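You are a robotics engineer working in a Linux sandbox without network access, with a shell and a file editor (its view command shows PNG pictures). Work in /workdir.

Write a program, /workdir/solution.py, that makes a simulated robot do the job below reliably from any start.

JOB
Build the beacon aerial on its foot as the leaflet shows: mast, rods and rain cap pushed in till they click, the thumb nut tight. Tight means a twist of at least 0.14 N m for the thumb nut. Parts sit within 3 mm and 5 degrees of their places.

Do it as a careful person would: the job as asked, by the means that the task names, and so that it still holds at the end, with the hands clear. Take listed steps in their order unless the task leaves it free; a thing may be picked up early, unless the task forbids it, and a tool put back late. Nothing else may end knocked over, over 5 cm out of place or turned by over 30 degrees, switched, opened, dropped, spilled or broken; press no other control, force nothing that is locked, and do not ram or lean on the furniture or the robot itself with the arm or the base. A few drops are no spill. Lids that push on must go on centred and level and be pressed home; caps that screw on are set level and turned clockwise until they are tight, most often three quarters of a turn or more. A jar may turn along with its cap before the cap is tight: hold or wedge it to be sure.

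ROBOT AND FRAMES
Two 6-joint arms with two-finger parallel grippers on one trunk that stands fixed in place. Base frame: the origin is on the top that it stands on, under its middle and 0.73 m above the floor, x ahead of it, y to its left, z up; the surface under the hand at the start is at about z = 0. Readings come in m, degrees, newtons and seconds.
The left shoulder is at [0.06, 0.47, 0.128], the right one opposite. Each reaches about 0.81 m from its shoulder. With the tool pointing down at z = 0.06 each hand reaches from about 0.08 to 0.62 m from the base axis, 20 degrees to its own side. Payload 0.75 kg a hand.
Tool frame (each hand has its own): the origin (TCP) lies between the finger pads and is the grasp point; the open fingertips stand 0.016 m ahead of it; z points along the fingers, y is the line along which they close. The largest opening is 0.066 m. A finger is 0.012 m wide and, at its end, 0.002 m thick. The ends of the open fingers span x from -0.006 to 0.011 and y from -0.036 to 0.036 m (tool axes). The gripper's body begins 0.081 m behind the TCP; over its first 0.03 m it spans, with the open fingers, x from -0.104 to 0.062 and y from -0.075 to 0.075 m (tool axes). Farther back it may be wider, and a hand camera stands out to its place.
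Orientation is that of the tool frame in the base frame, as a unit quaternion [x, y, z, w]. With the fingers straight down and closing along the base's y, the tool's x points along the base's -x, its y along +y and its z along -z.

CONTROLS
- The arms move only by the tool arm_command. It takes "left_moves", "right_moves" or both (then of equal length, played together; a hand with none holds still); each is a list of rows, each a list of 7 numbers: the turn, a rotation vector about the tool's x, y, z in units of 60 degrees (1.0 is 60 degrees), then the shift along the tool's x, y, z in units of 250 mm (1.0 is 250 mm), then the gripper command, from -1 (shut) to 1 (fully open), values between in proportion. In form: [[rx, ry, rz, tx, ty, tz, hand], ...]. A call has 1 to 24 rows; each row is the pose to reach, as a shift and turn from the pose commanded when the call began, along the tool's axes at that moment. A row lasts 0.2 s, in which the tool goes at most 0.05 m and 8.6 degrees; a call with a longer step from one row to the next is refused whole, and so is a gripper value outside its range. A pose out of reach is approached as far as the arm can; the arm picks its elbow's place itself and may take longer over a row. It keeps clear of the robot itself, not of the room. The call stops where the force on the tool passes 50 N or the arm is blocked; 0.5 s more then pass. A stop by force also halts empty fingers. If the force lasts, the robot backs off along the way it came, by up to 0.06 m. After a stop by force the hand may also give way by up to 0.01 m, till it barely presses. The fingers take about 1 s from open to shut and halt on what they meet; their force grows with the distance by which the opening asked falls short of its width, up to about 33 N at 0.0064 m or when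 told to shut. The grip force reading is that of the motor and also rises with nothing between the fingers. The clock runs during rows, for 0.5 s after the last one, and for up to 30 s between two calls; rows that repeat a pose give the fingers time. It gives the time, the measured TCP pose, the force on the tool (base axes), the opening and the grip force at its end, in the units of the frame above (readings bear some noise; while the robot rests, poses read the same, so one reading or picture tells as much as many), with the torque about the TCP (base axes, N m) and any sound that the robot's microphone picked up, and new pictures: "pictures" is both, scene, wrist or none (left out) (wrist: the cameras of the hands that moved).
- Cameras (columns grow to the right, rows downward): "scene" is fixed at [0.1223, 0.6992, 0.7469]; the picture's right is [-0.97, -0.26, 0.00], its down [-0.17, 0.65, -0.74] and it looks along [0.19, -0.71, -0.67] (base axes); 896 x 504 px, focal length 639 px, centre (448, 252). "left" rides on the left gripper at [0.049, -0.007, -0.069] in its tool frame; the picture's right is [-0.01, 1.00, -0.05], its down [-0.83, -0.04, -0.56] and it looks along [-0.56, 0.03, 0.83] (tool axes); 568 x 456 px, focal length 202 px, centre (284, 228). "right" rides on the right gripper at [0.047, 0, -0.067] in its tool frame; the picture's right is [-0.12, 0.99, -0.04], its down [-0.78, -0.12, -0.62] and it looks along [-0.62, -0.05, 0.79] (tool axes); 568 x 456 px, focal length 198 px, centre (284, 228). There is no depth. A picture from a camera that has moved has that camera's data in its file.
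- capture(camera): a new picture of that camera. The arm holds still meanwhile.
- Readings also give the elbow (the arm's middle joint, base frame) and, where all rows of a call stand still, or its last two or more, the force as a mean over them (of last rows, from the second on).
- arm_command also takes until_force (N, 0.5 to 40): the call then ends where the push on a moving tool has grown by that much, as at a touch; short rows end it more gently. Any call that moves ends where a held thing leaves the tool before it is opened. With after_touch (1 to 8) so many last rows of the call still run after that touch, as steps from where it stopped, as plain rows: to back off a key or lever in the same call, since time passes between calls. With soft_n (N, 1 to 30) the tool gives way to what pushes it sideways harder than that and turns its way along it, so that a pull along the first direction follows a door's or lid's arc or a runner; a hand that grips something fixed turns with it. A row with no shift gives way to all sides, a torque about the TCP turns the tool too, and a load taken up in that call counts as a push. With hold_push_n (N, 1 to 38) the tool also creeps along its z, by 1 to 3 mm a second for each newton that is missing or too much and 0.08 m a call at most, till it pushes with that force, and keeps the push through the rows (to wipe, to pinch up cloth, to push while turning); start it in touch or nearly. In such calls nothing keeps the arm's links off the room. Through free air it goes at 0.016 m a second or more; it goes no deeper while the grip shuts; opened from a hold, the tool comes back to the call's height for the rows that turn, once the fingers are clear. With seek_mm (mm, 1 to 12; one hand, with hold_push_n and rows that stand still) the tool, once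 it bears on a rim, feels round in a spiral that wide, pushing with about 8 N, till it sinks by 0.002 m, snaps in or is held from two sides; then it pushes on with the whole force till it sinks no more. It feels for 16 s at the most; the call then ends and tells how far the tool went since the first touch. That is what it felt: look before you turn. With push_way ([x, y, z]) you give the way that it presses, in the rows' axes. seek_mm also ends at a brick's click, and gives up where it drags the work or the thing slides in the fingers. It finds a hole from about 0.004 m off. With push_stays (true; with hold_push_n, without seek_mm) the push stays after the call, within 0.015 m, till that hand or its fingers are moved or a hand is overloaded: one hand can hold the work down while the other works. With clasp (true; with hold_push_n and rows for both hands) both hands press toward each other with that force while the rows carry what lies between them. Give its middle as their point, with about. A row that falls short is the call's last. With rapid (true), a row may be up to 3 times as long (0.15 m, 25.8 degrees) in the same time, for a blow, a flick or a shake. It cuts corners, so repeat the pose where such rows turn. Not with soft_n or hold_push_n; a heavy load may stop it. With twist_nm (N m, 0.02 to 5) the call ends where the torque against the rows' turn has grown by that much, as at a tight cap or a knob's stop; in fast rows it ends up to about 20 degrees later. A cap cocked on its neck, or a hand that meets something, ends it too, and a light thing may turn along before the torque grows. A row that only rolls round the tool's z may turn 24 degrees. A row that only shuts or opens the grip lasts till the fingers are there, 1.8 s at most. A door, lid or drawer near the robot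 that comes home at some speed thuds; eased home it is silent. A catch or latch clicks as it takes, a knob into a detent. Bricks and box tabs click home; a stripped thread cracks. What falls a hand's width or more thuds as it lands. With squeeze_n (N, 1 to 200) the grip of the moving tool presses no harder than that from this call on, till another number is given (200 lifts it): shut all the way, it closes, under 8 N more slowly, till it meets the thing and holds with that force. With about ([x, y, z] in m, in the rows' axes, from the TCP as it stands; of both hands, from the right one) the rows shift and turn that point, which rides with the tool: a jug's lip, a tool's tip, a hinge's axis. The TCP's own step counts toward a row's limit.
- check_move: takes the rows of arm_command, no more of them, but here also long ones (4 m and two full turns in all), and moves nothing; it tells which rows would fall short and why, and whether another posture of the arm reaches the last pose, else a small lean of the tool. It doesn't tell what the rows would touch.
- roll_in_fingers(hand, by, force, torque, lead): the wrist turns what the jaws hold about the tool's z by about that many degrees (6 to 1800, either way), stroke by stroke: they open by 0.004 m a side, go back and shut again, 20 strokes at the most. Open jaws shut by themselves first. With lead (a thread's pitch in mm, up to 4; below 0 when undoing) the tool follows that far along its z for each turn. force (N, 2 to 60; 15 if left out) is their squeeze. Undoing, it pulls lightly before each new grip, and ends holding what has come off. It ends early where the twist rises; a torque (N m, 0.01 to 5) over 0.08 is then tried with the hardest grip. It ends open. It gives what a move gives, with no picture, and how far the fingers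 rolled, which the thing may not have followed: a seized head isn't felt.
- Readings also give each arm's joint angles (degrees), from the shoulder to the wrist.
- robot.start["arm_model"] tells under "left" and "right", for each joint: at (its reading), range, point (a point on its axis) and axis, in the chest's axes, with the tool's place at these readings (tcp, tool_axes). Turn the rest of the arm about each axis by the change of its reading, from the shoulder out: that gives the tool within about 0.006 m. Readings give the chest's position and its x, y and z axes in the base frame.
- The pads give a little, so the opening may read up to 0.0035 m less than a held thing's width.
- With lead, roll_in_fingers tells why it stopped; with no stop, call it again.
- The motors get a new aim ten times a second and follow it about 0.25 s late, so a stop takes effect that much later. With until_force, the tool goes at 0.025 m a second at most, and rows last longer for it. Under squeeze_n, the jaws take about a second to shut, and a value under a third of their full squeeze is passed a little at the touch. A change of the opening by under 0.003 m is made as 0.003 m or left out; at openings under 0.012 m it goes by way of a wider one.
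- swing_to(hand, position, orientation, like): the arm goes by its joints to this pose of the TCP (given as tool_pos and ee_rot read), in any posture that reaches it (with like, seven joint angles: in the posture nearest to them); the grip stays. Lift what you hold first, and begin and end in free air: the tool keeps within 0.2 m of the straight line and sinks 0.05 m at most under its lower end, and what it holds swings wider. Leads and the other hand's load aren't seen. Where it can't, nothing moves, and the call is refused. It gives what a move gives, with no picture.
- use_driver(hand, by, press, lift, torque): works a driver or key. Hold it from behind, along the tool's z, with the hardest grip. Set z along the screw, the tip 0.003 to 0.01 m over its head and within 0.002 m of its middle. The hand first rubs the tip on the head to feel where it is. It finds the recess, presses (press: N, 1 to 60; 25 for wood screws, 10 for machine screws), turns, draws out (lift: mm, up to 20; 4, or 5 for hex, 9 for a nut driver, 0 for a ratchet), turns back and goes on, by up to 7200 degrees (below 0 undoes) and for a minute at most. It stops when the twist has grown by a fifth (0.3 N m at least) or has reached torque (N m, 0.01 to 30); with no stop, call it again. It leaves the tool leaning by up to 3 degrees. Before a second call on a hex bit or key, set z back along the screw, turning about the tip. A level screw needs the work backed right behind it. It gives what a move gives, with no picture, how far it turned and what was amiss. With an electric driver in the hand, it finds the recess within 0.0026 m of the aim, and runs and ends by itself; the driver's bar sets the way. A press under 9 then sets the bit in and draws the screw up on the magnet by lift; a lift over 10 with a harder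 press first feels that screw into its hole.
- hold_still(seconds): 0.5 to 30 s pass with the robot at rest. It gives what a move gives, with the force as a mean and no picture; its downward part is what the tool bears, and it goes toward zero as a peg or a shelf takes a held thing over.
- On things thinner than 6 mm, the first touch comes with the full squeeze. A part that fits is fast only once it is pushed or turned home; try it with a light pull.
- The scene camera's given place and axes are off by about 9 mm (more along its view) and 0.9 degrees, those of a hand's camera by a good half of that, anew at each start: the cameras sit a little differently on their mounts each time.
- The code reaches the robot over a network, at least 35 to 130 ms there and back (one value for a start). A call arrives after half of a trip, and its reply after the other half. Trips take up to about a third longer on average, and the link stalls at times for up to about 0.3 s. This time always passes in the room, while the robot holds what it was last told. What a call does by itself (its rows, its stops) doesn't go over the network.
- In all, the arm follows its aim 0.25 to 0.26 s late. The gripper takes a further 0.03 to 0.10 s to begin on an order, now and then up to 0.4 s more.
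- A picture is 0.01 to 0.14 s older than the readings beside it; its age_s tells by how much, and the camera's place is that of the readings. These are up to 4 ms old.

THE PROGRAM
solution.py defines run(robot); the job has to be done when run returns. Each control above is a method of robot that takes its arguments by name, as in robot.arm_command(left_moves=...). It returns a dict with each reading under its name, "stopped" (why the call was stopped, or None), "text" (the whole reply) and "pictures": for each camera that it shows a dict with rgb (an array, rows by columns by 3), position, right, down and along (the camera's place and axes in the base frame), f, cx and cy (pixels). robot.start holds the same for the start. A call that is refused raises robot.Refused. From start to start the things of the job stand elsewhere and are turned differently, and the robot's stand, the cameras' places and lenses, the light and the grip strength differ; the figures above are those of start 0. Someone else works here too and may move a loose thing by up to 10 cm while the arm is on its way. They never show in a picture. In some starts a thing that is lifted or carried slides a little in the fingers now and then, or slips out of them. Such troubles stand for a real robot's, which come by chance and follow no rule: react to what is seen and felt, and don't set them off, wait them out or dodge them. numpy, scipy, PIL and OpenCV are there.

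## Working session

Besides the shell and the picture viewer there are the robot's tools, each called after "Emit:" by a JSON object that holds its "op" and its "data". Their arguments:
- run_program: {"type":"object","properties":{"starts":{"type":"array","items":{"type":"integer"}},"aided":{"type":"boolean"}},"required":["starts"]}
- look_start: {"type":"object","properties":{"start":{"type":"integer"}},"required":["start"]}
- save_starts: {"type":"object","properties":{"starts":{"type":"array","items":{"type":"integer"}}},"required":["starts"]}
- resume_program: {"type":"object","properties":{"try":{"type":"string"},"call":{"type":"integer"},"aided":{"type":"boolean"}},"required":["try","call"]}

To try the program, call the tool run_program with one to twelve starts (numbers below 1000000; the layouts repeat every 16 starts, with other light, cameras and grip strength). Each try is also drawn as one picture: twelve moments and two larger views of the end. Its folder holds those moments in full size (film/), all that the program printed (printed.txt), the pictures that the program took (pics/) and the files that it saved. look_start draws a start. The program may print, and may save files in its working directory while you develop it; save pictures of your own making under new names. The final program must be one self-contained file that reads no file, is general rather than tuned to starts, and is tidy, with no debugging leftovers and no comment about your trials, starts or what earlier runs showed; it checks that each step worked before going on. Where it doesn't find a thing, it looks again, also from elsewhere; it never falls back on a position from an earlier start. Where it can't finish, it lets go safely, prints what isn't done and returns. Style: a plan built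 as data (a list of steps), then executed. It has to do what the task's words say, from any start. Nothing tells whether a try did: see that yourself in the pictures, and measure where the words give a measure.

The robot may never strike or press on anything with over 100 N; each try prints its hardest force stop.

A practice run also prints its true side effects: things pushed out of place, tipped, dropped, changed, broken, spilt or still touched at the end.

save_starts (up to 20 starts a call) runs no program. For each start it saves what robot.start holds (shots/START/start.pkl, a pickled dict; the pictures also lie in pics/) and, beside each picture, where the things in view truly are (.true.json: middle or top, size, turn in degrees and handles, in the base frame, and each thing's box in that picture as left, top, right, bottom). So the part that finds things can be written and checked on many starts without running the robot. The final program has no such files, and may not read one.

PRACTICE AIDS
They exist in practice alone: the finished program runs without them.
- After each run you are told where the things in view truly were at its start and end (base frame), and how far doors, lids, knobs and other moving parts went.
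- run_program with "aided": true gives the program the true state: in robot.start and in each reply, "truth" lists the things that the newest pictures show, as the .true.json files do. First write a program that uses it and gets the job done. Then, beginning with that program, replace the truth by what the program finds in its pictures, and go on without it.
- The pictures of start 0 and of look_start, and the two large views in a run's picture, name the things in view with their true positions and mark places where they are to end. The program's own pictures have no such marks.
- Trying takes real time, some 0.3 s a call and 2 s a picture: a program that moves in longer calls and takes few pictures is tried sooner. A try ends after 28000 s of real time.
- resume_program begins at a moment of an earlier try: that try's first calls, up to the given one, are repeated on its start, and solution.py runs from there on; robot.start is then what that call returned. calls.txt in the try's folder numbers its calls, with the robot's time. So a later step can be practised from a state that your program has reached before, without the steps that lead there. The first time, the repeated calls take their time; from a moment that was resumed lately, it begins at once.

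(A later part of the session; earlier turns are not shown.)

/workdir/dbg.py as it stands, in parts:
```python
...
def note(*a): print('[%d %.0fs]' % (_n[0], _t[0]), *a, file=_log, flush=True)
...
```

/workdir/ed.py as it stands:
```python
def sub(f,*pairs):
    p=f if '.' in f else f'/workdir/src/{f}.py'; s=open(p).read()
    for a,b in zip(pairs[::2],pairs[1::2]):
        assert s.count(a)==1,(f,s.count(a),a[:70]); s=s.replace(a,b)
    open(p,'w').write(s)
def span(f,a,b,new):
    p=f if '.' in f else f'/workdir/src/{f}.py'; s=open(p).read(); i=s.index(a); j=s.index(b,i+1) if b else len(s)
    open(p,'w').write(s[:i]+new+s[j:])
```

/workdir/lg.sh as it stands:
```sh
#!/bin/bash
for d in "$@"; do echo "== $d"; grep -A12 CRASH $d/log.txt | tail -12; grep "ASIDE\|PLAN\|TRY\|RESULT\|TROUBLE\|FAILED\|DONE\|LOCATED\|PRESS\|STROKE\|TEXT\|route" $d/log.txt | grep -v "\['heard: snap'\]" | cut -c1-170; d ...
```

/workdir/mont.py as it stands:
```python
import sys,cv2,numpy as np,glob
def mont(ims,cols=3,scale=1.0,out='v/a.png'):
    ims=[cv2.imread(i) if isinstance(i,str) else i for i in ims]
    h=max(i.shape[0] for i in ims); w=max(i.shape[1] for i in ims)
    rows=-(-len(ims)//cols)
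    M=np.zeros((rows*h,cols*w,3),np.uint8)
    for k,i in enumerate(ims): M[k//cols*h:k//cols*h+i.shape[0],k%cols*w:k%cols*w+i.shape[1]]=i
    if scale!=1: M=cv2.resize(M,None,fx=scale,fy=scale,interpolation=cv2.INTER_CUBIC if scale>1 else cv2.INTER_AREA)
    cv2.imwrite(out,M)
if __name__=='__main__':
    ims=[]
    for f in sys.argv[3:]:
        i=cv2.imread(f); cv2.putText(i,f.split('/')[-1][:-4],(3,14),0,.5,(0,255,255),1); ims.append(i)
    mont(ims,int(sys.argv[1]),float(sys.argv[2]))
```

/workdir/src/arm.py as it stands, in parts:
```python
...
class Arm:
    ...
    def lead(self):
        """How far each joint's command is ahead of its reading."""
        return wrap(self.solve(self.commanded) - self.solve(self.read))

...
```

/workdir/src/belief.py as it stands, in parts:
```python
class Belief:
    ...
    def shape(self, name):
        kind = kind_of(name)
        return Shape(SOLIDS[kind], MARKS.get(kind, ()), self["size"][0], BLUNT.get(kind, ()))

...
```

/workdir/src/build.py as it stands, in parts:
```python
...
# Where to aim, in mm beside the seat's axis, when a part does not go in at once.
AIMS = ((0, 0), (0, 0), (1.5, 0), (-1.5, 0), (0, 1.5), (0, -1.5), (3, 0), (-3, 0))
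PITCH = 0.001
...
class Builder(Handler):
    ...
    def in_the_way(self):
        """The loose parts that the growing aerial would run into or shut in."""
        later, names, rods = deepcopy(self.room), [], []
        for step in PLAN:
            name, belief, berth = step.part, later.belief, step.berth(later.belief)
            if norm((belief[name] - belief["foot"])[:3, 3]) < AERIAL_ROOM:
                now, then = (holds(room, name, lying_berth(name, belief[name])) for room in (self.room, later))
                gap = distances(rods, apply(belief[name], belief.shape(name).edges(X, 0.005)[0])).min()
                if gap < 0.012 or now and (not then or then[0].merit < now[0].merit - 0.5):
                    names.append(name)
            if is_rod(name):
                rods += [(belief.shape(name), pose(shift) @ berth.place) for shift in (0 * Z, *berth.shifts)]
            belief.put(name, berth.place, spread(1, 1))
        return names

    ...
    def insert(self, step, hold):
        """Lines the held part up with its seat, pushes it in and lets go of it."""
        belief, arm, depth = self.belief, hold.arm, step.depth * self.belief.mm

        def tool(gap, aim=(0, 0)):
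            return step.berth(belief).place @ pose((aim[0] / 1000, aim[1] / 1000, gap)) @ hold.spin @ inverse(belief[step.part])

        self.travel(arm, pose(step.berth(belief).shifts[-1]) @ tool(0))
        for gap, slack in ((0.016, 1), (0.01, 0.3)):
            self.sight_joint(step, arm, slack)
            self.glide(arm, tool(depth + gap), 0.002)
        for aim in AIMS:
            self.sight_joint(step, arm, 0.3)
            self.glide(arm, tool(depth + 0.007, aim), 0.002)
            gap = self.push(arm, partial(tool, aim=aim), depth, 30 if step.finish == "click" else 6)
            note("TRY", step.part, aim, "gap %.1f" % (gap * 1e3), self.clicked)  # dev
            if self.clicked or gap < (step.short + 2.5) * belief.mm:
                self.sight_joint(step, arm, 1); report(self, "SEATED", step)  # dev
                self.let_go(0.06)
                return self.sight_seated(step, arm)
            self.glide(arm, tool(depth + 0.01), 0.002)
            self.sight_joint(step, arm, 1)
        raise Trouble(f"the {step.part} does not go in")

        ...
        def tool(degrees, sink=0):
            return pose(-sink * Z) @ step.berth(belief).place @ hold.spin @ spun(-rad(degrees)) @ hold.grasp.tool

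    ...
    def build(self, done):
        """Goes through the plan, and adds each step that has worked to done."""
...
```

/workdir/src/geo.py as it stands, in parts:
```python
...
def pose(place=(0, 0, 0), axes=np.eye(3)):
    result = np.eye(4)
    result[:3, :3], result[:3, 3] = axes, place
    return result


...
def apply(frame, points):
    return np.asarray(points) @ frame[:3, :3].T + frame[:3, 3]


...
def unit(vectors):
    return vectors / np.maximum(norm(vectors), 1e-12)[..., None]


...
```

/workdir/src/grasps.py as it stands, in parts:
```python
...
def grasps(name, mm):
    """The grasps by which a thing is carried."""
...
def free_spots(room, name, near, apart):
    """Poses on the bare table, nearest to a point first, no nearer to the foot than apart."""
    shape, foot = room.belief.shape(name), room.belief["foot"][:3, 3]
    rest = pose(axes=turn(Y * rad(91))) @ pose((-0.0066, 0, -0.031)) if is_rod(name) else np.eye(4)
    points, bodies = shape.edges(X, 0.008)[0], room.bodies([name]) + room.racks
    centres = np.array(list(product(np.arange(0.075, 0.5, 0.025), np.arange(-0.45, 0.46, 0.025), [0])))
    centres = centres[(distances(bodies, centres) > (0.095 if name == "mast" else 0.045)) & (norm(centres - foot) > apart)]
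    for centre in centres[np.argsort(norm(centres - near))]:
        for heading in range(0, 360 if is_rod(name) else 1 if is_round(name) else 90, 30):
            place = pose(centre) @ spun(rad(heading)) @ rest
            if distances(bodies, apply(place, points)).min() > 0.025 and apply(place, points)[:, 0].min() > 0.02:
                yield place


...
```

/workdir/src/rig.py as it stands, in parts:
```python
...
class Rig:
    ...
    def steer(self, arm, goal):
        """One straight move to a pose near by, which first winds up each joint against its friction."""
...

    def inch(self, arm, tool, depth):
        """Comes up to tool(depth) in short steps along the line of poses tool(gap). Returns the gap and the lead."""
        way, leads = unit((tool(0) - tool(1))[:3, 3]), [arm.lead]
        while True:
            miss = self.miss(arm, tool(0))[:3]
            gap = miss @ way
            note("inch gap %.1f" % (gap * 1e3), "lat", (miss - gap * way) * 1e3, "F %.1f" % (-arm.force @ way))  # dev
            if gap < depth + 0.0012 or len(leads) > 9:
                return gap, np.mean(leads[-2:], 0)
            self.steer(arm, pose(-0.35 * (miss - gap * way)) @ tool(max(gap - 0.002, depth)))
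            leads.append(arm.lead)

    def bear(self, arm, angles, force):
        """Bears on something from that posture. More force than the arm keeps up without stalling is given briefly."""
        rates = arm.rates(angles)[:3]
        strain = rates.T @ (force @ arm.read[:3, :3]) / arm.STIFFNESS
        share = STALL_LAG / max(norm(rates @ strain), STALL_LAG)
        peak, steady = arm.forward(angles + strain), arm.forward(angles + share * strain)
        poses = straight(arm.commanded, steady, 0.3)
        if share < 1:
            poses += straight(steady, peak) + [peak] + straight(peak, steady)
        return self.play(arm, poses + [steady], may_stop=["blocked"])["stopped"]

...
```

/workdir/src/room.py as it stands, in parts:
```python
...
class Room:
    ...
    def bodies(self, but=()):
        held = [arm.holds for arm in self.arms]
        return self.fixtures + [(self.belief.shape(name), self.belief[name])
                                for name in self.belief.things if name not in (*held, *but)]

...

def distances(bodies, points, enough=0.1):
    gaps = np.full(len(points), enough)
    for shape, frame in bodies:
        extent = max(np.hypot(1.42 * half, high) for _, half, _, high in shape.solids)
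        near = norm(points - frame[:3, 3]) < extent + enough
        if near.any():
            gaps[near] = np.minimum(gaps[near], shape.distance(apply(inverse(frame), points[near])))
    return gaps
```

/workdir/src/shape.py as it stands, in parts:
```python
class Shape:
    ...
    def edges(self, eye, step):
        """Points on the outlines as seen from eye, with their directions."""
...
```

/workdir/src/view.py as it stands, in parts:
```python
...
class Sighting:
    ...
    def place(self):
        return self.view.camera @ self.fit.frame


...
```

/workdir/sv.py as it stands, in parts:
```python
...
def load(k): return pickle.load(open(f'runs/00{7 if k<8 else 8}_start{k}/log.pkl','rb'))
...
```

```bash
cd /workdir && ls runs/024_start0 | grep -v "^[ov]0" | head -40; ls runs/024_start0/film | head -20; rm -f v/a.png; python3 mont.py 2 0.6 runs/024_start0/o0553.jpg runs/024_start0/o0555.jpg runs/024_start0/o0574.jpg runs/024_start0/o0580.jpg; python3 -c "
import pickle,numpy as np
np.set_printoptions(precision=3,suppress=True)
for n in (553,555,574,580):
    r=pickle.load(open('runs/024_start0/v%04d.pkl'%n,'rb'))
    print(n,[t for t in r['truth'] if 'dipole' in t['name'] and 'rack' not in t['name']][:4])
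    print(r['camera']@r['fits']['dipole rod 1']['frame'])
"
```

```text
calls.txt
film
film.png
log.txt
moves.pkl
pics
printed.txt
solution.py
state0.pkl
state1.pkl
state10.pkl
state100.pkl
state11.pkl
state12.pkl
state13.pkl
state2.pkl
state3.pkl
state4.pkl
state5.pkl
state6.pkl
state7.pkl
state8.pkl
state9.pkl
state99.pkl
00_0s.png
01_39s.png
02_101s.png
03_140s.png
04_201s.png
05_284s.png
06_442s.png
07_607s.png
08_795s.png
09_928s.png
10_1085s.png
11_1255s.png
553 [{'name': 'dipole rod', 'centre': [0.256, -0.206, 0.082], 'size': [0.013, 0.013, 0.155], 'yaw': -111.0, 'tilt': 90, 'foot_top_z': [0.076, 0.089]}, {'name': 'dipole rod', 'centre': [0.241, -0.243, 0.023], 'size': [0.013, 0.013, 0.155], 'yaw': -111.0, 'tilt': 90, 'foot_top_z': [0.017, 0.03]}, {'name': 'dipole rod', 'centre': [0.227, -0.28, 0.023], 'size': [0.013, 0.013, 0.155], 'yaw': -111.0, 'tilt': 90, 'foot_top_z': [0.017, 0.03]}, {'name': 'dipole rod', 'centre': [0.213, -0.317, 0.023], 'size': [0.013, 0.013, 0.155], 'yaw': -111.0, 'tilt': 90, 'foot_top_z': [0.017, 0.03]}]
[[ 0.003  0.356  0.935  0.185]
 [-0.001  0.935 -0.356 -0.178]
 [-1.    -0.     0.003  0.083]
 [ 0.     0.     0.     1.   ]]
555 [{'name': 'dipole rod', 'centre': [0.175, -0.014, 0.057], 'size': [0.013, 0.013, 0.155], 'yaw': -150.0, 'tilt': 88, 'foot_top_z': [0.048, 0.065]}, {'name': 'dipole rod', 'centre': [0.241, -0.243, 0.023], 'size': [0.013, 0.013, 0.155], 'yaw': -111.0, 'tilt': 90, 'foot_top_z': [0.017, 0.03]}, {'name': 'dipole rod', 'centre': [0.227, -0.28, 0.023], 'size': [0.013, 0.013, 0.155], 'yaw': -111.0, 'tilt': 90, 'foot_top_z': [0.017, 0.03]}, {'name': 'dipole rod', 'centre': [0.213, -0.317, 0.023], 'size': [0.013, 0.013, 0.155], 'yaw': -111.0, 'tilt': 90, 'foot_top_z': [0.017, 0.03]}]
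[[ 0.003  0.865  0.501  0.136]
 [ 0.007  0.501 -0.865  0.054]
 [-1.     0.006 -0.004  0.055]
 [ 0.     0.     0.     1.   ]]
574 [{'name': 'dipole rod', 'centre': [0.141, 0.014, 0.005], 'size': [0.013, 0.013, 0.155], 'yaw': -162.0, 'tilt': 91, 'foot_top_z': [-0.005, 0.016]}, {'name': 'dipole rod', 'centre': [0.241, -0.243, 0.023], 'size': [0.013, 0.013, 0.155], 'yaw': -111.0, 'tilt': 90, 'foot_top_z': [0.017, 0.03]}, {'name': 'dipole rod', 'centre': [0.227, -0.28, 0.023], 'size': [0.013, 0.013, 0.155], 'yaw': -111.0, 'tilt': 90, 'foot_top_z': [0.017, 0.03]}, {'name': 'dipole rod', 'centre': [0.213, -0.317, 0.023], 'size': [0.013, 0.013, 0.155], 'yaw': -111.0, 'tilt': 90, 'foot_top_z': [0.017, 0.03]}]
[[-0.032  0.906  0.422  0.129]
 [ 0.061  0.423 -0.904  0.05 ]
 [-0.998 -0.003 -0.069  0.013]
 [ 0.     0.     0.     1.   ]]
580 [{'name': 'dipole rod', 'centre': [0.141, 0.014, 0.005], 'size': [0.013, 0.013, 0.155], 'yaw': -162.0, 'tilt': 91, 'foot_top_z': [-0.005, 0.016]}, {'name': 'dipole rod', 'centre': [0.241, -0.243, 0.023], 'size': [0.013, 0.013, 0.155], 'yaw': -111.0, 'tilt': 90, 'foot_top_z': [0.017, 0.03]}, {'name': 'dipole rod', 'centre': [0.227, -0.28, 0.023], 'size': [0.013, 0.013, 0.155], 'yaw': -111.0, 'tilt': 90, 'foot_top_z': [0.017, 0.03]}, {'name': 'dipole rod', 'centre': [0.213, -0.317, 0.023], 'size': [0.013, 0.013, 0.155], 'yaw': -111.0, 'tilt': 90, 'foot_top_z': [0.017, 0.03]}]
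[[ 0.001  0.94   0.342  0.115]
 [-0.003  0.342 -0.94   0.087]
 [-1.    -0.     0.003  0.003]
 [ 0.     0.     0.     1.   ]]
```

View /workdir/v/a.png

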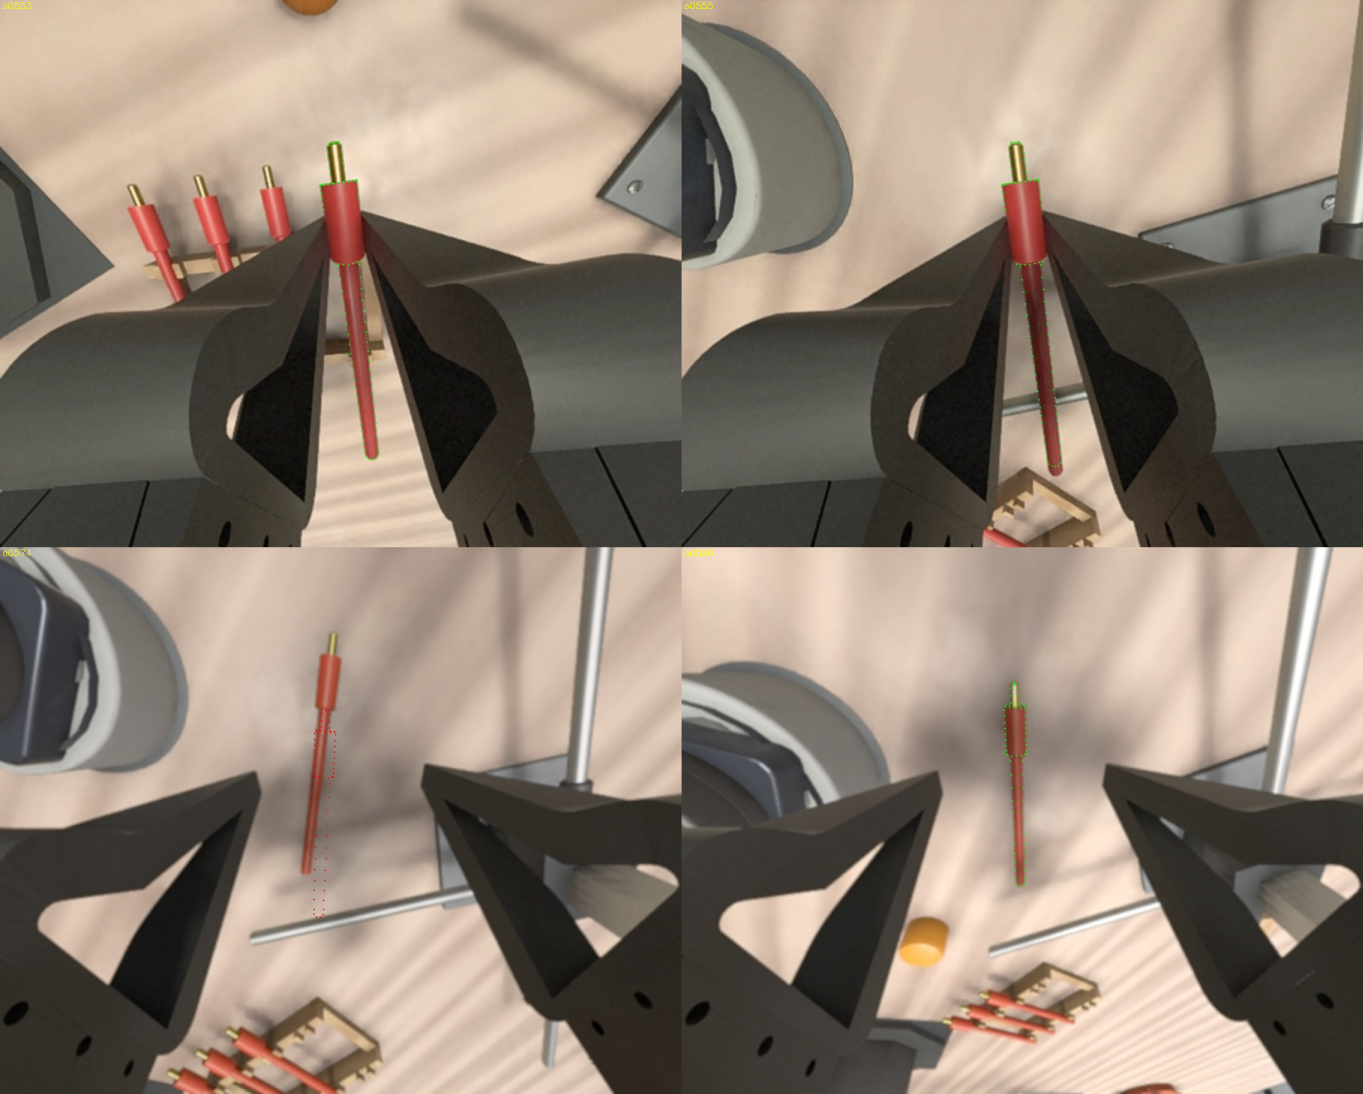

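```bash
cd /workdir && grep -v "stops so far" runs/024_start0/log.txt | awk -F'[[ ]' '($2>=672 && $2<=720) || ($2>=733 && $2<=762)' | cut -c1-130
```

```text
[672 1056s] grip dipole rod 3 11.5 of 12.6
[674 1059s]   track dipole rod 3 ok 0.96/147 [0.4 0.9 0.1] [ 0.3 -0.2  0. ] s 0.988
[676 1064s]   track dipole rod 3 ok 0.94/144 [-0.1 -0.  -0. ] [-0.1  0.1 -0. ] s 0.988
[676 1064s]   track feed hub ok 0.89/148 [ 0.1  0.9 -0.2] [ 0.1 -0.1 -0. ] s 0.988
[680 1069s]   track dipole rod 3 ok 0.92/140 [ 0.1 -0.   0. ] [-0. -0. -0.] s 0.988
[680 1069s]   track feed hub ok 0.94/112 [ 0.1  0.6 -0.8] [ 0.  -0.  -0.2] s 0.988
[682 1071s]   track dipole rod 3 ok 0.88/134 [ 0.9 -0.  -0.1] [-0.  -0.3  0. ] s 0.988
[682 1071s]   track feed hub ok 0.81/129 [-0.   0.2  0. ] [ 0.  -0.1 -0. ] s 0.988
[685 1075s] inch gap 18.2 lat [1.2 1.  1.1] F 1.2
[686 1076s] inch gap 16.2 lat [0.4 0.4 0.7] F -1.7
[687 1077s] inch gap 13.0 lat [ 0.6  0.5 -0.5] F 0.4
[688 1078s] push gap 12.2 lat [ 0.3  0.2 -2. ] rot [-0.1  0.1  0.1] F -0.0 of 0 [-2.9 -2.5 -0.9]
[689 1079s] push gap 11.2 lat [ 0.5  0.4 -1.9] rot [-0.1  0.1  0.1] F 0.4 of 0 [-2.6 -1.7 -1.5]
[690 1080s] push gap 11.2 lat [ 0.5  0.4 -1.9] rot [-0.1  0.1  0.3] F -0.2 of 0 [-2.3 -2.2 -1.5]
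[691 1081s] push gap 11.1 lat [ 0.6  0.5 -1.7] rot [-0.  -0.   0.5] F 4.9 of 3 [-5.6  1.7 -0.5]
[692 1082s] push gap 11.1 lat [ 0.   0.  -1.8] rot [-0.1  0.5 -0.1] F 7.8 of 6 [-7.6  3.8 -0.4]
[693 1083s] push gap 11.1 lat [ 0.1  0.1 -1.7] rot [-0.1  0.5  0.1] F 11.8 of 9 [-12.8   4.6  -2.2]
[694 1085s] TRY dipole rod 3 (0, 0) gap 11.1 False
[697 1088s]   track dipole rod 3 ok 0.93/143 [ 1.1 -0.1  0.1] [-0.2 -0.4  0. ] s 0.988
[697 1088s]   track feed hub ok 0.81/133 [ 0.1 -0.3 -0.2] [-0.   0.1 -1.2] s 0.988
[698 1089s]   track dipole rod 3 ok 0.92/140 [ 0.8 -0.   0.1] [-0.  -0.3  0. ] s 0.988
[698 1089s]   track feed hub ok 0.81/133 [ 0.  -0.  -0.1] [-0.1 -0.  -0.1] s 0.988
[701 1092s] inch gap 19.2 lat [-0.1 -0.   0.6] F -0.1
[702 1093s] inch gap 17.8 lat [ 0.7  0.5 -0.3] F 1.9
[703 1094s] inch gap 16.1 lat [ 0.1  0.1 -0.1] F 1.7
[704 1096s] inch gap 13.8 lat [0.5 0.4 0.3] F 2.0
[705 1097s] inch gap 12.0 lat [-0.3 -0.3 -0.5] F 1.3
[706 1098s] push gap 10.4 lat [-1.  -0.8 -0.2] rot [-0.   0.1  0.2] F -0.2 of 0 [-0.1 -0.3  0.2]
[707 1099s] push gap 9.9 lat [-1.2 -1.  -0.1] rot [0.  0.2 0.3] F 1.3 of 0 [-1.   0.9  0. ]
[708 1100s] push gap 3.6 lat [0.4 0.3 0.8] rot [ 0.1 -0.3  0.4] F 2.3 of 3 [-3.9 -0.2  0. ]
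[709 1101s] push gap 0.9 lat [-0.6 -0.5  0.7] rot [0.1 0.  0.1] F 4.5 of 2 [-2.4  3.9  0.6]
[710 1102s] push gap 0.9 lat [-0.8 -0.6  0.6] rot [ 0.   0.2 -0. ] F 1.9 of 1 [-2.6  0.3 -1.3]
[711 1103s] push gap 0.8 lat [-1.  -0.8  0.7] rot [ 0.2  0.3 -0. ] F 5.1 of 4 [-5.   2.5 -2.1]
[712 1104s] push gap 0.7 lat [-1.  -0.8  0.7] rot [ 0.3  0.4 -0.1] F 8.3 of 7 [-7.2  4.8 -1.7]
[713 1106s] push gap 0.3 lat [-0.9 -0.7  0.9] rot [0.2 0.3 0.2] F 12.6 of 10 [-9.4  8.6 -1.6]
[714 1107s] push gap 0.1 lat [-1.1 -0.9  0.9] rot [ 0.4  0.4 -0. ] F 14.0 of 13 [-11.    9.1  -1.4]
[715 1108s] push gap -0.7 lat [-1.3 -1.   0.6] rot [ 0.2  0.6 -0.2] F -1.9 of 16 [-2.3 -4.3 -3.3]
[716 1110s] TRY dipole rod 3 (0, 0) gap -0.7 True
[717 1110s]   track dipole rod 3 ok 0.98/88 [ 0.  -0.2 -0.1] [-0.4 -0.   0. ] s 0.988
[717 1110s]   track feed hub ok 0.85/154 [0.4 0.4 0.1] [-0.4 -0.6  0.9] s 0.988
[717 1110s] SEATED dipole rod 3 [ 1.2  0.6 -0.3] [ 0.2 -0.5  0. ]
[720 1115s]   track dipole rod 3 ok 0.94/79 [ 1.   0.1 -0.8] [-0.2  0.5 -0. ] s 0.988
[720 1115s]   track feed hub ok 0.84/144 [-0.2 -0.4  0.4] [-0.1  0.1  0. ] s 0.988
[720 1115s] RESULT dipole rod 3 [ 0.3  0.1 -0.1] [-0.1  0.7  0. ]
[720 1115s] CHECKPOINT 11
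[720 1115s] PLAN dipole rod 4 right -0.6 None
[733 1139s]   track dipole rod 4 ok 0.86/128 [ 0.1 -0.2  0.1] [-0.4  1.4  0. ] s 0.988
[733 1139s]   track feed hub ok 0.88/154 [ 1.1 -0.1  0.4] [-0.1 -0.1 -0.1] s 0.988
[736 1143s]   track dipole rod 4 ok 0.89/132 [-0.4 -0.  -0. ] [0.  0.9 0. ] s 0.988
[736 1143s]   track feed hub ok 0.94/103 [ 0.1  0.1 -0.6] [ 0.   0.2 -0.2] s 0.988
[738 1145s]   track dipole rod 4 ok 0.91/134 [-0.3  0.   0. ] [0.  0.3 0. ] s 0.988
[738 1145s]   track feed hub ok 0.81/143 [ 0.1  0.3 -0.1] [ 0.  -0.1  0.2] s 0.988
[739 1146s] inch gap 18.5 lat [ 0.2 -0.2 -0.6] F 4.4
[740 1147s] inch gap 15.2 lat [-0.2  0.3 -0.7] F 5.1
[741 1148s] inch gap 13.5 lat [ 0.4 -0.4  0.7] F 4.4
[742 1149s] inch gap 11.2 lat [ 0.1 -0.1 -0.1] F 4.8
[743 1150s] push gap 11.2 lat [ 0.8 -0.9 -0.4] rot [ 0.2 -0.3 -0.2] F 2.7 of 0 [ 1.3  2.6 -0.1]
[744 1151s] push gap 11.1 lat [ 0.8 -1.  -0.3] rot [ 0.1 -0.5 -0.1] F 3.2 of 3 [ 3.4  0.9 -3.3]
[745 1152s] push gap 11.1 lat [ 0.9 -1.1 -0.4] rot [ 0.3 -0.6 -0.1] F 9.5 of 6 [ 6.9  6.5 -1. ]
[746 1153s] push gap 11.0 lat [ 0.8 -1.  -0.4] rot [ 0.3 -0.6 -0.3] F 12.8 of 9 [ 9.7  8.3 -2.4]
[747 1154s] TRY dipole rod 4 (0, 0) gap 11.0 False
[750 1157s]   track dipole rod 4 ok 0.89/132 [-0.4 -0.  -0. ] [-0.   0.2  0. ] s 0.988
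[750 1157s]   track feed hub ok 0.82/140 [ 0.   0.2 -0.1] [-0.1 -0.1  0.4] s 0.988
[751 1158s]   track dipole rod 4 ok 0.89/132 [-0.2 -0.  -0. ] [-0.   0.1  0. ] s 0.988
[751 1158s]   track feed hub ok 0.81/138 [0.  0.1 0. ] [ 0. -0.  0.] s 0.988
[754 1162s] inch gap 18.4 lat [ 0.2 -0.2 -0.8] F -0.5
[755 1163s] inch gap 14.8 lat [-0.   0.1  0.6] F -0.3
[756 1164s] inch gap 13.7 lat [ 0.  -0.  -0.4] F 4.2
[757 1165s] inch gap 12.4 lat [ 0.1 -0.1  0.4] F 4.1
[758 1166s] push gap 10.2 lat [ 0.2 -0.2  0.7] rot [ 0.  -0.2  0.1] F -3.0 of 0 [-1.1 -3.3 -1.7]
[759 1167s] push gap 10.0 lat [ 0.1 -0.2  0.8] rot [ 0.  -0.2 -0.1] F 0.2 of 0 [ 0.1  0.2 -1.7]
[760 1168s] push gap 6.1 lat [-1.1  1.3  1.2] rot [ 0.  -0.1 -0.2] F -0.3 of 3 [ 0.4 -1.  -0.2]
[761 1169s] push gap 1.5 lat [-0.7  0.8  1.3] rot [ 0.  -0.2  0.1] F 0.4 of 2 [0.5 0.  0.9]
[762 1170s] push gap 0.7 lat [-0.1  0.1  1.5] rot [ 0.2 -0.3  0.2] F 5.1 of 1 [ 2.8  4.6 -0.4]
```

```bash
cd /workdir && ./lg.sh runs/024_start4 | grep -v "stops so far" | grep "dipole"| cut -c1-140; cat src/fit.py src/shape.py
```

```text
[464 723s] PLAN dipole rod 1 left -1.0 None
[492 764s] TRY dipole rod 1 (0, 0) gap 10.7 False
[508 782s] TRY dipole rod 1 (0, 0) gap -0.5 True
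[512 787s] RESULT dipole rod 1 [ 0.3  0.1 -0.1] [0.1 0.4 0. ]
[512 787s] PLAN dipole rod 2 right -2.6 [150.  -80.9   7.1]
[540 840s] PLAN dipole rod 2 left -1.7 None
[551 869s] LOCATED dipole rod 2 [123.1 -79.8  10.8] 0.7619414483821263 was [151.8 -80.3   9.2]
[551 869s] PLAN dipole rod 2 left -2.2 None
[597 941s] TRY dipole rod 2 (0, 0) gap -0.9 True
[601 946s] RESULT dipole rod 2 [ 0.3 -0.1  0.4] [ 0.   0.4 -0. ]
[601 946s] PLAN dipole rod 3 right -0.9 None
[637 999s] TRY dipole rod 3 (0, 0) gap 10.0 False
[657 1022s] TRY dipole rod 3 (0, 0) gap -0.5 True
[661 1027s] RESULT dipole rod 3 [0.2 0.  0. ] [-0.1  0.2  0. ]
[661 1027s] PLAN dipole rod 4 right -0.6 None
[693 1072s] TRY dipole rod 4 (0, 0) gap -0.6 True
[697 1077s] RESULT dipole rod 4 [ 0.2 -0.2 -0.3] [0.1 0.4 0. ]


class Fingers:
    """Both fingers at one opening, in the tool frame. Corners are (x, outward, z) in mm."""

    OUTLINES = (((8.2, 0.05, 16), (0.4, 0.05, 16)), ((-1.3, 0.3, 14), (-22.7, 6.16, -44.5)),
                ((9.4, 2.0, 15), (15.3, 15.05, -14.5)))
    HULL = ((9.2, 0, 16), (-0.6, 0, 16), (9.2, 1.6, 16), (23.4, 33, -55), (-30, 8.2, -65), (15, 8.2, -65), (15, 40, -65))

    def __init__(self, width):
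        self.width, self.scale = width, 1.0

    def corners(self, corners, side):
        return (np.array(corners) / 1000 + Y * self.width / 2) * [1, side, 1]

    def edges(self, eye, step):
        pieces = [line(*self.corners(ends, side), step / 2) for side in (1, -1) for ends in self.OUTLINES]
        return [np.vstack(column) for column in zip(*pieces)]

    def hides(self, eye, points):
        return np.zeros(len(points), bool)

    def cover(self, picture, tool):
        """Marks the pixels that the fingers take up."""
        for side in (1, -1):
            outline = picture.pixels(apply(tool, self.corners(self.HULL, side)))
            cv2.fillConvexPoly(picture.free, cv2.convexHull(np.rint(outline).astype(np.int32)), 0)
        picture.free = cv2.erode(picture.free, np.ones((7, 7), np.uint8))


def nudge(step):
    return pose(step[:3], turn(step[3:]))


def twist(frame):
    return np.r_[frame[:3, 3], turn_vector(frame)]


def adjoint(frame):
    """Carries a small shift and turn from a frame to the frame it is given in."""
    axes = frame[:3, :3]
    return np.block([[axes, np.cross(frame[:3, 3], axes.T).T], [np.zeros((3, 3)), axes]])


def spread(mm, degrees):
    """Covariance of a pose from its standard deviations."""
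    return np.diag(np.r_[np.ones(3) * mm / 1000, np.ones(3) * rad(degrees)] ** 2)


def carried(covariance, frame):
    return adjoint(frame) @ covariance @ adjoint(frame).T


def visible(picture, points, bodies):
    seen = (points[:, 2] > 0.015) & picture.shows(picture.pixels(points))
    for shape, frame in bodies:
        back = inverse(frame)
        seen[seen] = ~shape.hides(back[:3, 3], apply(back, points[seen]))
    return seen


def outline(picture, shape, frame, blockers=(), spacing=4):
    """The visible edge points of a shape, with their normals in the picture. Blockers are (shape, frame) pairs."""
    points, directions = shape.edges(inverse(frame)[:3, 3], max(norm(frame[:3, 3]), 0.07) * spacing / picture.focal)
    points, directions = apply(frame, points), directions @ frame[:3, :3].T
    seen = visible(picture, points, [(shape, frame), *blockers]) & (norm(np.cross(unit(points), directions)) > 0.15)
    return points[seen], picture.normals(points[seen], directions[seen])


def pixel_rates(picture, points, frame):
    """How the points' pixels move with a small shift and turn of their frame."""
    rates = np.zeros((len(points), 2, 3))
    rates[:, 0, 0] = rates[:, 1, 1] = 1
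    rates[:, :, 2] = -points[:, :2] / points[:, 2:]
    rates = rates @ frame[:3, :3] * (picture.focal / points[:, 2])[:, None, None]
    return np.concatenate([rates, np.cross(apply(inverse(frame), points)[:, None], rates)], 2)


def coarse_step(picture, pixels, normals, rates, prior):
    """Searches the prior's range for the step that lays most edge points on edges."""
    root = np.linalg.cholesky(prior)
    _, gains, modes = np.linalg.svd(rates @ root / np.sqrt(len(rates)), full_matrices=False)
    basis = root @ modes.T
    reach = int(np.clip(4 * gains[0] + 4, 6, 60))
    _, strength = picture.crossings(pixels, normals, reach)
    evidence = (strength ** 2 / (strength ** 2 + 40)).astype(np.float32)
    shifts, rows = (rates @ basis).astype(np.float32), np.arange(len(pixels))[:, None]
    draws = np.random.default_rng(0)
    tries = 1.3 * draws.standard_normal((6, 2500))
    tries[:, 0] = 0
    width = max(1.5, gains[0] / 3)
    while True:
        size = 2 * int(width) + 1
        field = cv2.GaussianBlur(cv2.dilate(evidence, np.ones((1, size), np.uint8)), (4 * size + 1, 1), 1.2 * width)
        field[:, [0, -1]] = 0
        columns = np.clip(2 * (shifts @ tries.astype(np.float32) + reach) + 0.5, 0, field.shape[1] - 1).astype(int)
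        order = np.argsort(0.004 * (tries ** 2).sum(0) - field[rows, columns].mean(0))
        if width < 0.8:
            return basis @ tries[:, order[0]]
        best = tries[:, order[:20]]
        jitter = np.minimum(0.6 * width / gains, 0.5)[:, None] * draws.standard_normal((6, 600))
        tries, width = np.hstack([best, np.tile(best, 30) + jitter]), width * 0.7


@dataclass
class Fit:
    """A pose in the camera's frame, what the picture alone knows of it, and the share of edges found."""

    frame: np.ndarray
    information: np.ndarray
    share: float
    count: int
    size: float


def fit(picture, shape, guess, prior, blockers=()):
    """Lays the edges of a shape on those in the picture."""
    frame, result = guess, Fit(guess, np.zeros((6, 6)), 0.0, 0, shape.scale)
    pull = np.linalg.inv(prior)
    for width in (None, 1.6, 0.9, 0.6):
        points, normals = outline(picture, shape, frame, blockers, 3 if width else 4)
        if len(points) < 10:
            return result
        pixels = picture.pixels(points)
        rates = np.einsum("ni,nij->nj", normals, pixel_rates(picture, points, frame))
        if width is None:
            frame = frame @ nudge(coarse_step(picture, pixels, normals, rates, prior))
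            continue
        offsets, strength = picture.crossings(pixels, normals, 4)
        trust = np.where(strength > 1.5, strength / (strength + 6), 0)
        step, rows, gone = np.zeros(6), np.arange(len(points)), twist(inverse(guess) @ frame)
        for _ in range(5):
            misses = offsets - (rates @ step)[:, None]
            weights = trust / (1 + (misses / width) ** 2) ** 2
            pick = weights.argmax(1)
            weighted = rates.T * weights[rows, pick] / EDGE_NOISE ** 2
            step = np.linalg.solve(weighted @ rates + pull, weighted @ offsets[rows, pick] - pull @ gone)
        frame = frame @ nudge(step)
        found = (np.abs(misses[rows, pick]) < 0.8) & (strength[rows, pick] > 2.5)
        result = Fit(frame, weighted @ rates, found.mean(), int(found.sum()), shape.scale)
    return result


class Shape:
    """Square and round solids stacked along z, with flat marks on them, given in mm. No edge shows at blunt heights."""

    def __init__(self, solids, marks=(), scale=1.0, blunt=()):
        self.scale, k = scale, scale / 1000
        self.blunt = [height * k for height in blunt]
        self.solids = [(kind, half * k, low * k, high * k) for kind, half, low, high in solids]
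        self.marks = [(kind, half * k, np.multiply(place, k), np.array(normal, float))
                      for kind, half, place, normal in marks]

    def edges(self, eye, step):
        """Points on the outlines as seen from eye, with their directions."""
        pieces = [loop(*mark, step) for mark in self.marks]
        for kind, half, low, high in self.solids:
            pieces += [loop(kind, half, Z * z, Z, step) for z in (low, high) if z not in self.blunt]
            if kind == "square":
                angles, radius = rad([45, 135, 225, 315]), half * np.sqrt(2)
            else:
                spread = np.arccos(half / max(norm(eye[:2]), half))
                angles, radius = np.arctan2(eye[1], eye[0]) + np.array([-spread, spread]), half
            for angle in angles:
                corner = radius * np.array([np.cos(angle), np.sin(angle), 0])
                pieces.append(line(corner + Z * low, corner + Z * high, step * max(1, (high - low) / (10 * half))))
        return [np.vstack(column) for column in zip(*pieces)]

    def hides(self, eye, points):
        """Which points lie behind or inside the solids."""
        rays = points - eye
        rays = np.where(np.abs(rays) < 1e-9, 1e-9, rays)
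        hidden = np.zeros(len(points), bool)
        for kind, half, low, high in self.solids:
            half, low, high = half - 1e-4, low + 1e-4, high - 1e-4
            a, b = ([-half, -half, low] - eye) / rays, ([half, half, high] - eye) / rays
            enter, leave = np.minimum(a, b).max(1), np.maximum(a, b).min(1)
            if kind == "round":
                square = (rays[:, :2] ** 2).sum(1)
                middle = -(rays[:, :2] @ eye[:2]) / square
                spread = np.sqrt(np.maximum(middle ** 2 - (eye[:2] @ eye[:2] - half ** 2) / square, 0))
                enter, leave = np.maximum(enter, middle - spread), np.minimum(leave, middle + spread)
            hidden |= (enter < leave) & (enter < 1) & (leave > 0)
        return hidden

    def distance(self, points):
        """How far the points lie outside the solids."""
        flat = {"square": np.abs(points[:, :2]).max(1), "round": norm(points[:, :2])}
        return np.min([np.maximum(flat[kind] - half, np.maximum(low - points[:, 2], points[:, 2] - high))
                       for kind, half, low, high in self.solids], 0)


def line(start, end, step):
    count = max(2, int(norm(end - start) / step))
    return start + np.outer((np.arange(count) + 0.5) / count, end - start), np.tile(unit(end - start), (count, 1))


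def loop(kind, half, place, normal, step):
    u = X if abs(normal[0]) < 0.5 else Y
    v = np.cross(normal, u)
    if kind == "square":
        corners = [place + half * (a * u + b * v) for a, b in ((1, 1), (-1, 1), (-1, -1), (1, -1))]
        sides = [line(corners[i - 1], corners[i], step) for i in range(4)]
        return [np.vstack(column) for column in zip(*sides)]
    angles = np.linspace(0, 2 * np.pi, max(4, int(2 * np.pi * half / step)), endpoint=False)
    cos, sin = np.cos(angles)[:, None], np.sin(angles)[:, None]
    return place + half * (cos * u + sin * v), cos * v - sin * u


class Picture:
    """One picture with its lens. Points are given in the camera's frame."""

    def __init__(self, data):
        self.rgb = cv2.GaussianBlur(np.asarray(data["rgb"], np.float32), (0, 0), 0.6)
        self.focal, self.centre = data["f"], np.array([data["cx"], data["cy"]]) - 0.5
        self.size = np.array(self.rgb.shape[1::-1])
        axes = Rotation.from_matrix(np.column_stack([data["right"], data["down"], data["along"]]))
        self.stated = pose(data["position"], axes.as_matrix())
        self.free = np.ones(self.rgb.shape[:2], np.uint8)

    def pixels(self, points):
        return self.centre + self.focal * points[..., :2] / np.maximum(points[..., 2:], 1e-3)

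    def rays(self, pixels):
        flat = (np.asarray(pixels) - self.centre) / self.focal
        return np.concatenate([flat, np.ones_like(flat[..., :1])], -1)

    def normals(self, points, directions):
        along = unit(self.pixels(points + 1e-4 * directions) - self.pixels(points))
        return along[:, ::-1] * [1, -1]

    def shows(self, pixels):
        inside = ((pixels > 3) & (pixels < self.size - 4)).all(-1)
        spot = np.clip(np.rint(pixels), 0, self.size - 1).astype(int)
        return inside & (self.free[spot[..., 1], spot[..., 0]] > 0)

    def colours(self, pixels):
        grid = np.asarray(pixels, np.float32)
        found = cv2.remap(self.rgb, grid.reshape(len(grid), -1, 2), None, cv2.INTER_LINEAR,
                          borderMode=cv2.BORDER_REPLICATE)
        return found.reshape(grid.shape[:-1] + (3,))

    def crossings(self, pixels, normals, reach):
        """Offsets and strengths of the colour steps along each normal."""
        offsets = np.arange(-reach - 1, reach + 1.25, 0.5)
        grid = pixels[:, None] + offsets[:, None] * normals[:, None]
        aside = (normals[:, ::-1] * [1, -1])[:, None]
        profile = sum(self.colours(grid + k * aside) for k in (-1.2, -0.4, 0.4, 1.2)) / 4
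        slope = norm(profile[:, 2:] - profile[:, :-2]) / np.sqrt(3)
        before, here, after = slope[:, :-2], slope[:, 1:-1], slope[:, 2:]
        strength = here * np.sqrt(140 / (40 + profile[:, 2:-2].mean(2)))
        peak = (here >= before) & (here > after) & (strength > 0.35 * cv2.dilate(strength, np.ones((1, 11), np.uint8)))
        shift = 0.25 * (after - before) / np.maximum(2 * here - before - after, 1e-6)
        return offsets[2:-2] + np.where(peak, shift, 0), np.where(peak, strength, 0)
```

```bash
cd /workdir && cat ed.py an23.py && python3 - <<'E'
from ed import *
sub('src/grasps.py','''    points, bodies = shape.edges(X, 0.008)[0], room.bodies([name]) + room.racks
''','''    bodies = room.bodies([name]) + room.racks
''','''            if distances(bodies, apply(place, points)).min() > 0.025 and apply(place, points)[:, 0].min() > 0.02:
''','''            points = lift_path(shape, place)
            if points[:, 0].min() > 0.02 and distances(bodies, points, 0.03).min() > 0.022:
''')
sub('src/room.py','''def distances(bodies''','''def lift_path(shape, place):
    """Points that a thing passes as it is lifted from a place."""
    points = apply(place, shape.edges(X, 0.008)[0])
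    return np.vstack([points + rise * Z for rise in np.linspace(0, 0.09, 7)])


def distances(bodies''')
sub('src/build.py','''gap = distances(rods, apply(belief[name], belief.shape(name).edges(X, 0.005)[0])).min()''','''gap = distances(rods, lift_path(belief.shape(name), belief[name])).min()''',
'30 if step.finish == "click" else 6','30 if step.finish == "click" else 12',
'AIMS = ((0, 0), (0, 0), (1.5','AIMS = ((0, 0), (0, 0), (0, 0), (1.5')
span('src/rig.py','    def inch(self','    def bear(self','''    def inch(self, arm, tool, depth):
        """Comes up to tool(depth), or to a touch, in short steps along the poses tool(gap). Returns the gap and the lead."""
        way, leads, gaps = unit((tool(0) - tool(1))[:3, 3]), [], [np.inf] * 3
        while True:
            miss = self.miss(arm, tool(0))[:3]
            gap = miss @ way
            note("inch gap %.1f" % (gap * 1e3), "lat", (miss - gap * way) * 1e3, "F %.1f" % (-arm.force @ way))  # dev
            if gap < gaps[-1] - 0.0003:
                leads.append(arm.lead)
            if gap < depth + 0.0012 or gap > gaps[-3] - 0.0006:
                return gap, np.mean(leads[-2:], 0)
            gaps.append(gap)
            self.steer(arm, pose(-0.35 * (miss - gap * way)) @ tool(max(gap - 0.002, depth)))

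''')
E
sed -n '/def inch/,/def bear/p' src/rig.py; time python3 an23.py 2>&1 | tail -70
```

```text
def sub(f,*pairs):
    p=f if '.' in f else f'/workdir/src/{f}.py'; s=open(p).read()
    for a,b in zip(pairs[::2],pairs[1::2]):
        assert s.count(a)==1,(f,s.count(a),a[:70]); s=s.replace(a,b)
    open(p,'w').write(s)
def span(f,a,b,new):
    p=f if '.' in f else f'/workdir/src/{f}.py'; s=open(p).read(); i=s.index(a); j=s.index(b,i+1) if b else len(s)
    open(p,'w').write(s[:i]+new+s[j:])
exec(open('sv.py').read()); exec(''.join(open(f'src/{n}.py').read() for n in('rig','handle','build')))
import time
def desc(n,h,pl):
    T=pl@h.spin@h.grasp.tool; g=h.grasp.tool
    return '%s%s%.0f/r%.0f'%(h.arm.side[0].upper(),'f' if is_rod(n) and g[2,0]>0 else '',np.degrees(np.arcsin(-g[2,2] if is_rod(n) else g[0,2])),abs(np.degrees(np.arcsin(T[2,1]))))
def world(k):
    start,log=load(k); arms=[Arm(s,start) for s in('left','right')]; B=Belief(arms); P=true_poses(truths([start]+log))[0]; B.values['size'][:]=SC[k]; R=Room(B,arms)
    B.put('foot',pickle.load(open(f'v/B{k}.pkl','rb'))['values']['foot'],spread(1,1))
    for n in P:
        if kind_of(n) in PATCHES: B.put(n,P[n],spread(1,1)); R.add_holder(n)
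    R.add_leaflet(P['leaflet']@spun(rad(90))@pose(-.095*X) if 'leaflet' in P else {7:pose((.634,.122,0))@spun(-.16),9:pose((.652,-.028,0))@spun(-.21),12:pose((.619,-.082,0)),15:pose((.631,.02,0))@spun(-.18)}[k])
    b=Builder.__new__(Builder); b.arms,b.belief,b.room=arms,B,R
    return b
if __name__=='__main__':
  for k in map(int,sys.argv[1:]):
    b=world(k); B,R=b.belief,b.room; t0=time.time(); print(k,end=' ')
    def relay(n,c): B.values[n]=c.spot; print('aside',n,c.spot[:2,3],'%.1f'%-c.merit,end=' '); return True
    b.relay=relay; way=b.in_the_way(); print(way,end=' ')
    for n in way: b.set_aside(n)
    for st in PLAN:
        n=st.part; be=st.berth(B); o=plan_carry(R,n,be,True)
        if o is None: print('|',n,'FAIL',end=' ')
        else:
            m=o.merit
            if o.spot is not None: B.values[n]=o.spot; o=plan_carry(R,n,be,False); print('|>',end=''); assert o.spot is None
            h,g=o.take,o.give; a=pose(lying_berth(n,B[n]).shifts[-1])@B[n]@h.spin@h.grasp.tool; h.arm.holds=n; B.values[n]=inverse(h.grasp.tool); h.arm.width=h.grasp.width
            rt,sp=route(R,h.arm,a,pose(be.shifts[-1])@be.place@g.spin@g.grasp.tool); h.arm.holds=None
            print('|',desc(n,g,be.place),'%.1f'%-m,*(['ROUTE%.0f'%(sp*1e3)] if sp<0 else []),end='')
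        B.values[n]=be.place
        if st.finish=='screw': h,f,l=plan_stroke(R,n,be); print(' S',desc(n,h,be.place),f,l,end='')
        elif not holds(R,n,lying_berth(n,be.place@pose(.005*Z)),bearings(n,B.mm)): print(' NOPRESS',end='')
    print(' %.0fs'%(time.time()-t0),flush=True)
    def inch(self, arm, tool, depth):
        """Comes up to tool(depth), or to a touch, in short steps along the poses tool(gap). Returns the gap and the lead."""
        way, leads, gaps = unit((tool(0) - tool(1))[:3, 3]), [], [np.inf] * 3
        while True:
            miss = self.miss(arm, tool(0))[:3]
            gap = miss @ way
            note("inch gap %.1f" % (gap * 1e3), "lat", (miss - gap * way) * 1e3, "F %.1f" % (-arm.force @ way))  # dev
            if gap < gaps[-1] - 0.0003:
                leads.append(arm.lead)
            if gap < depth + 0.0012 or gap > gaps[-3] - 0.0006:
                return gap, np.mean(leads[-2:], 0)
            gaps.append(gap)
            self.steer(arm, pose(-0.35 * (miss - gap * way)) @ tool(max(gap - 0.002, depth)))

    def bear(self, arm, angles, force):
real	0m0.405s
user	0m0.291s
sys	0m0.085s
```

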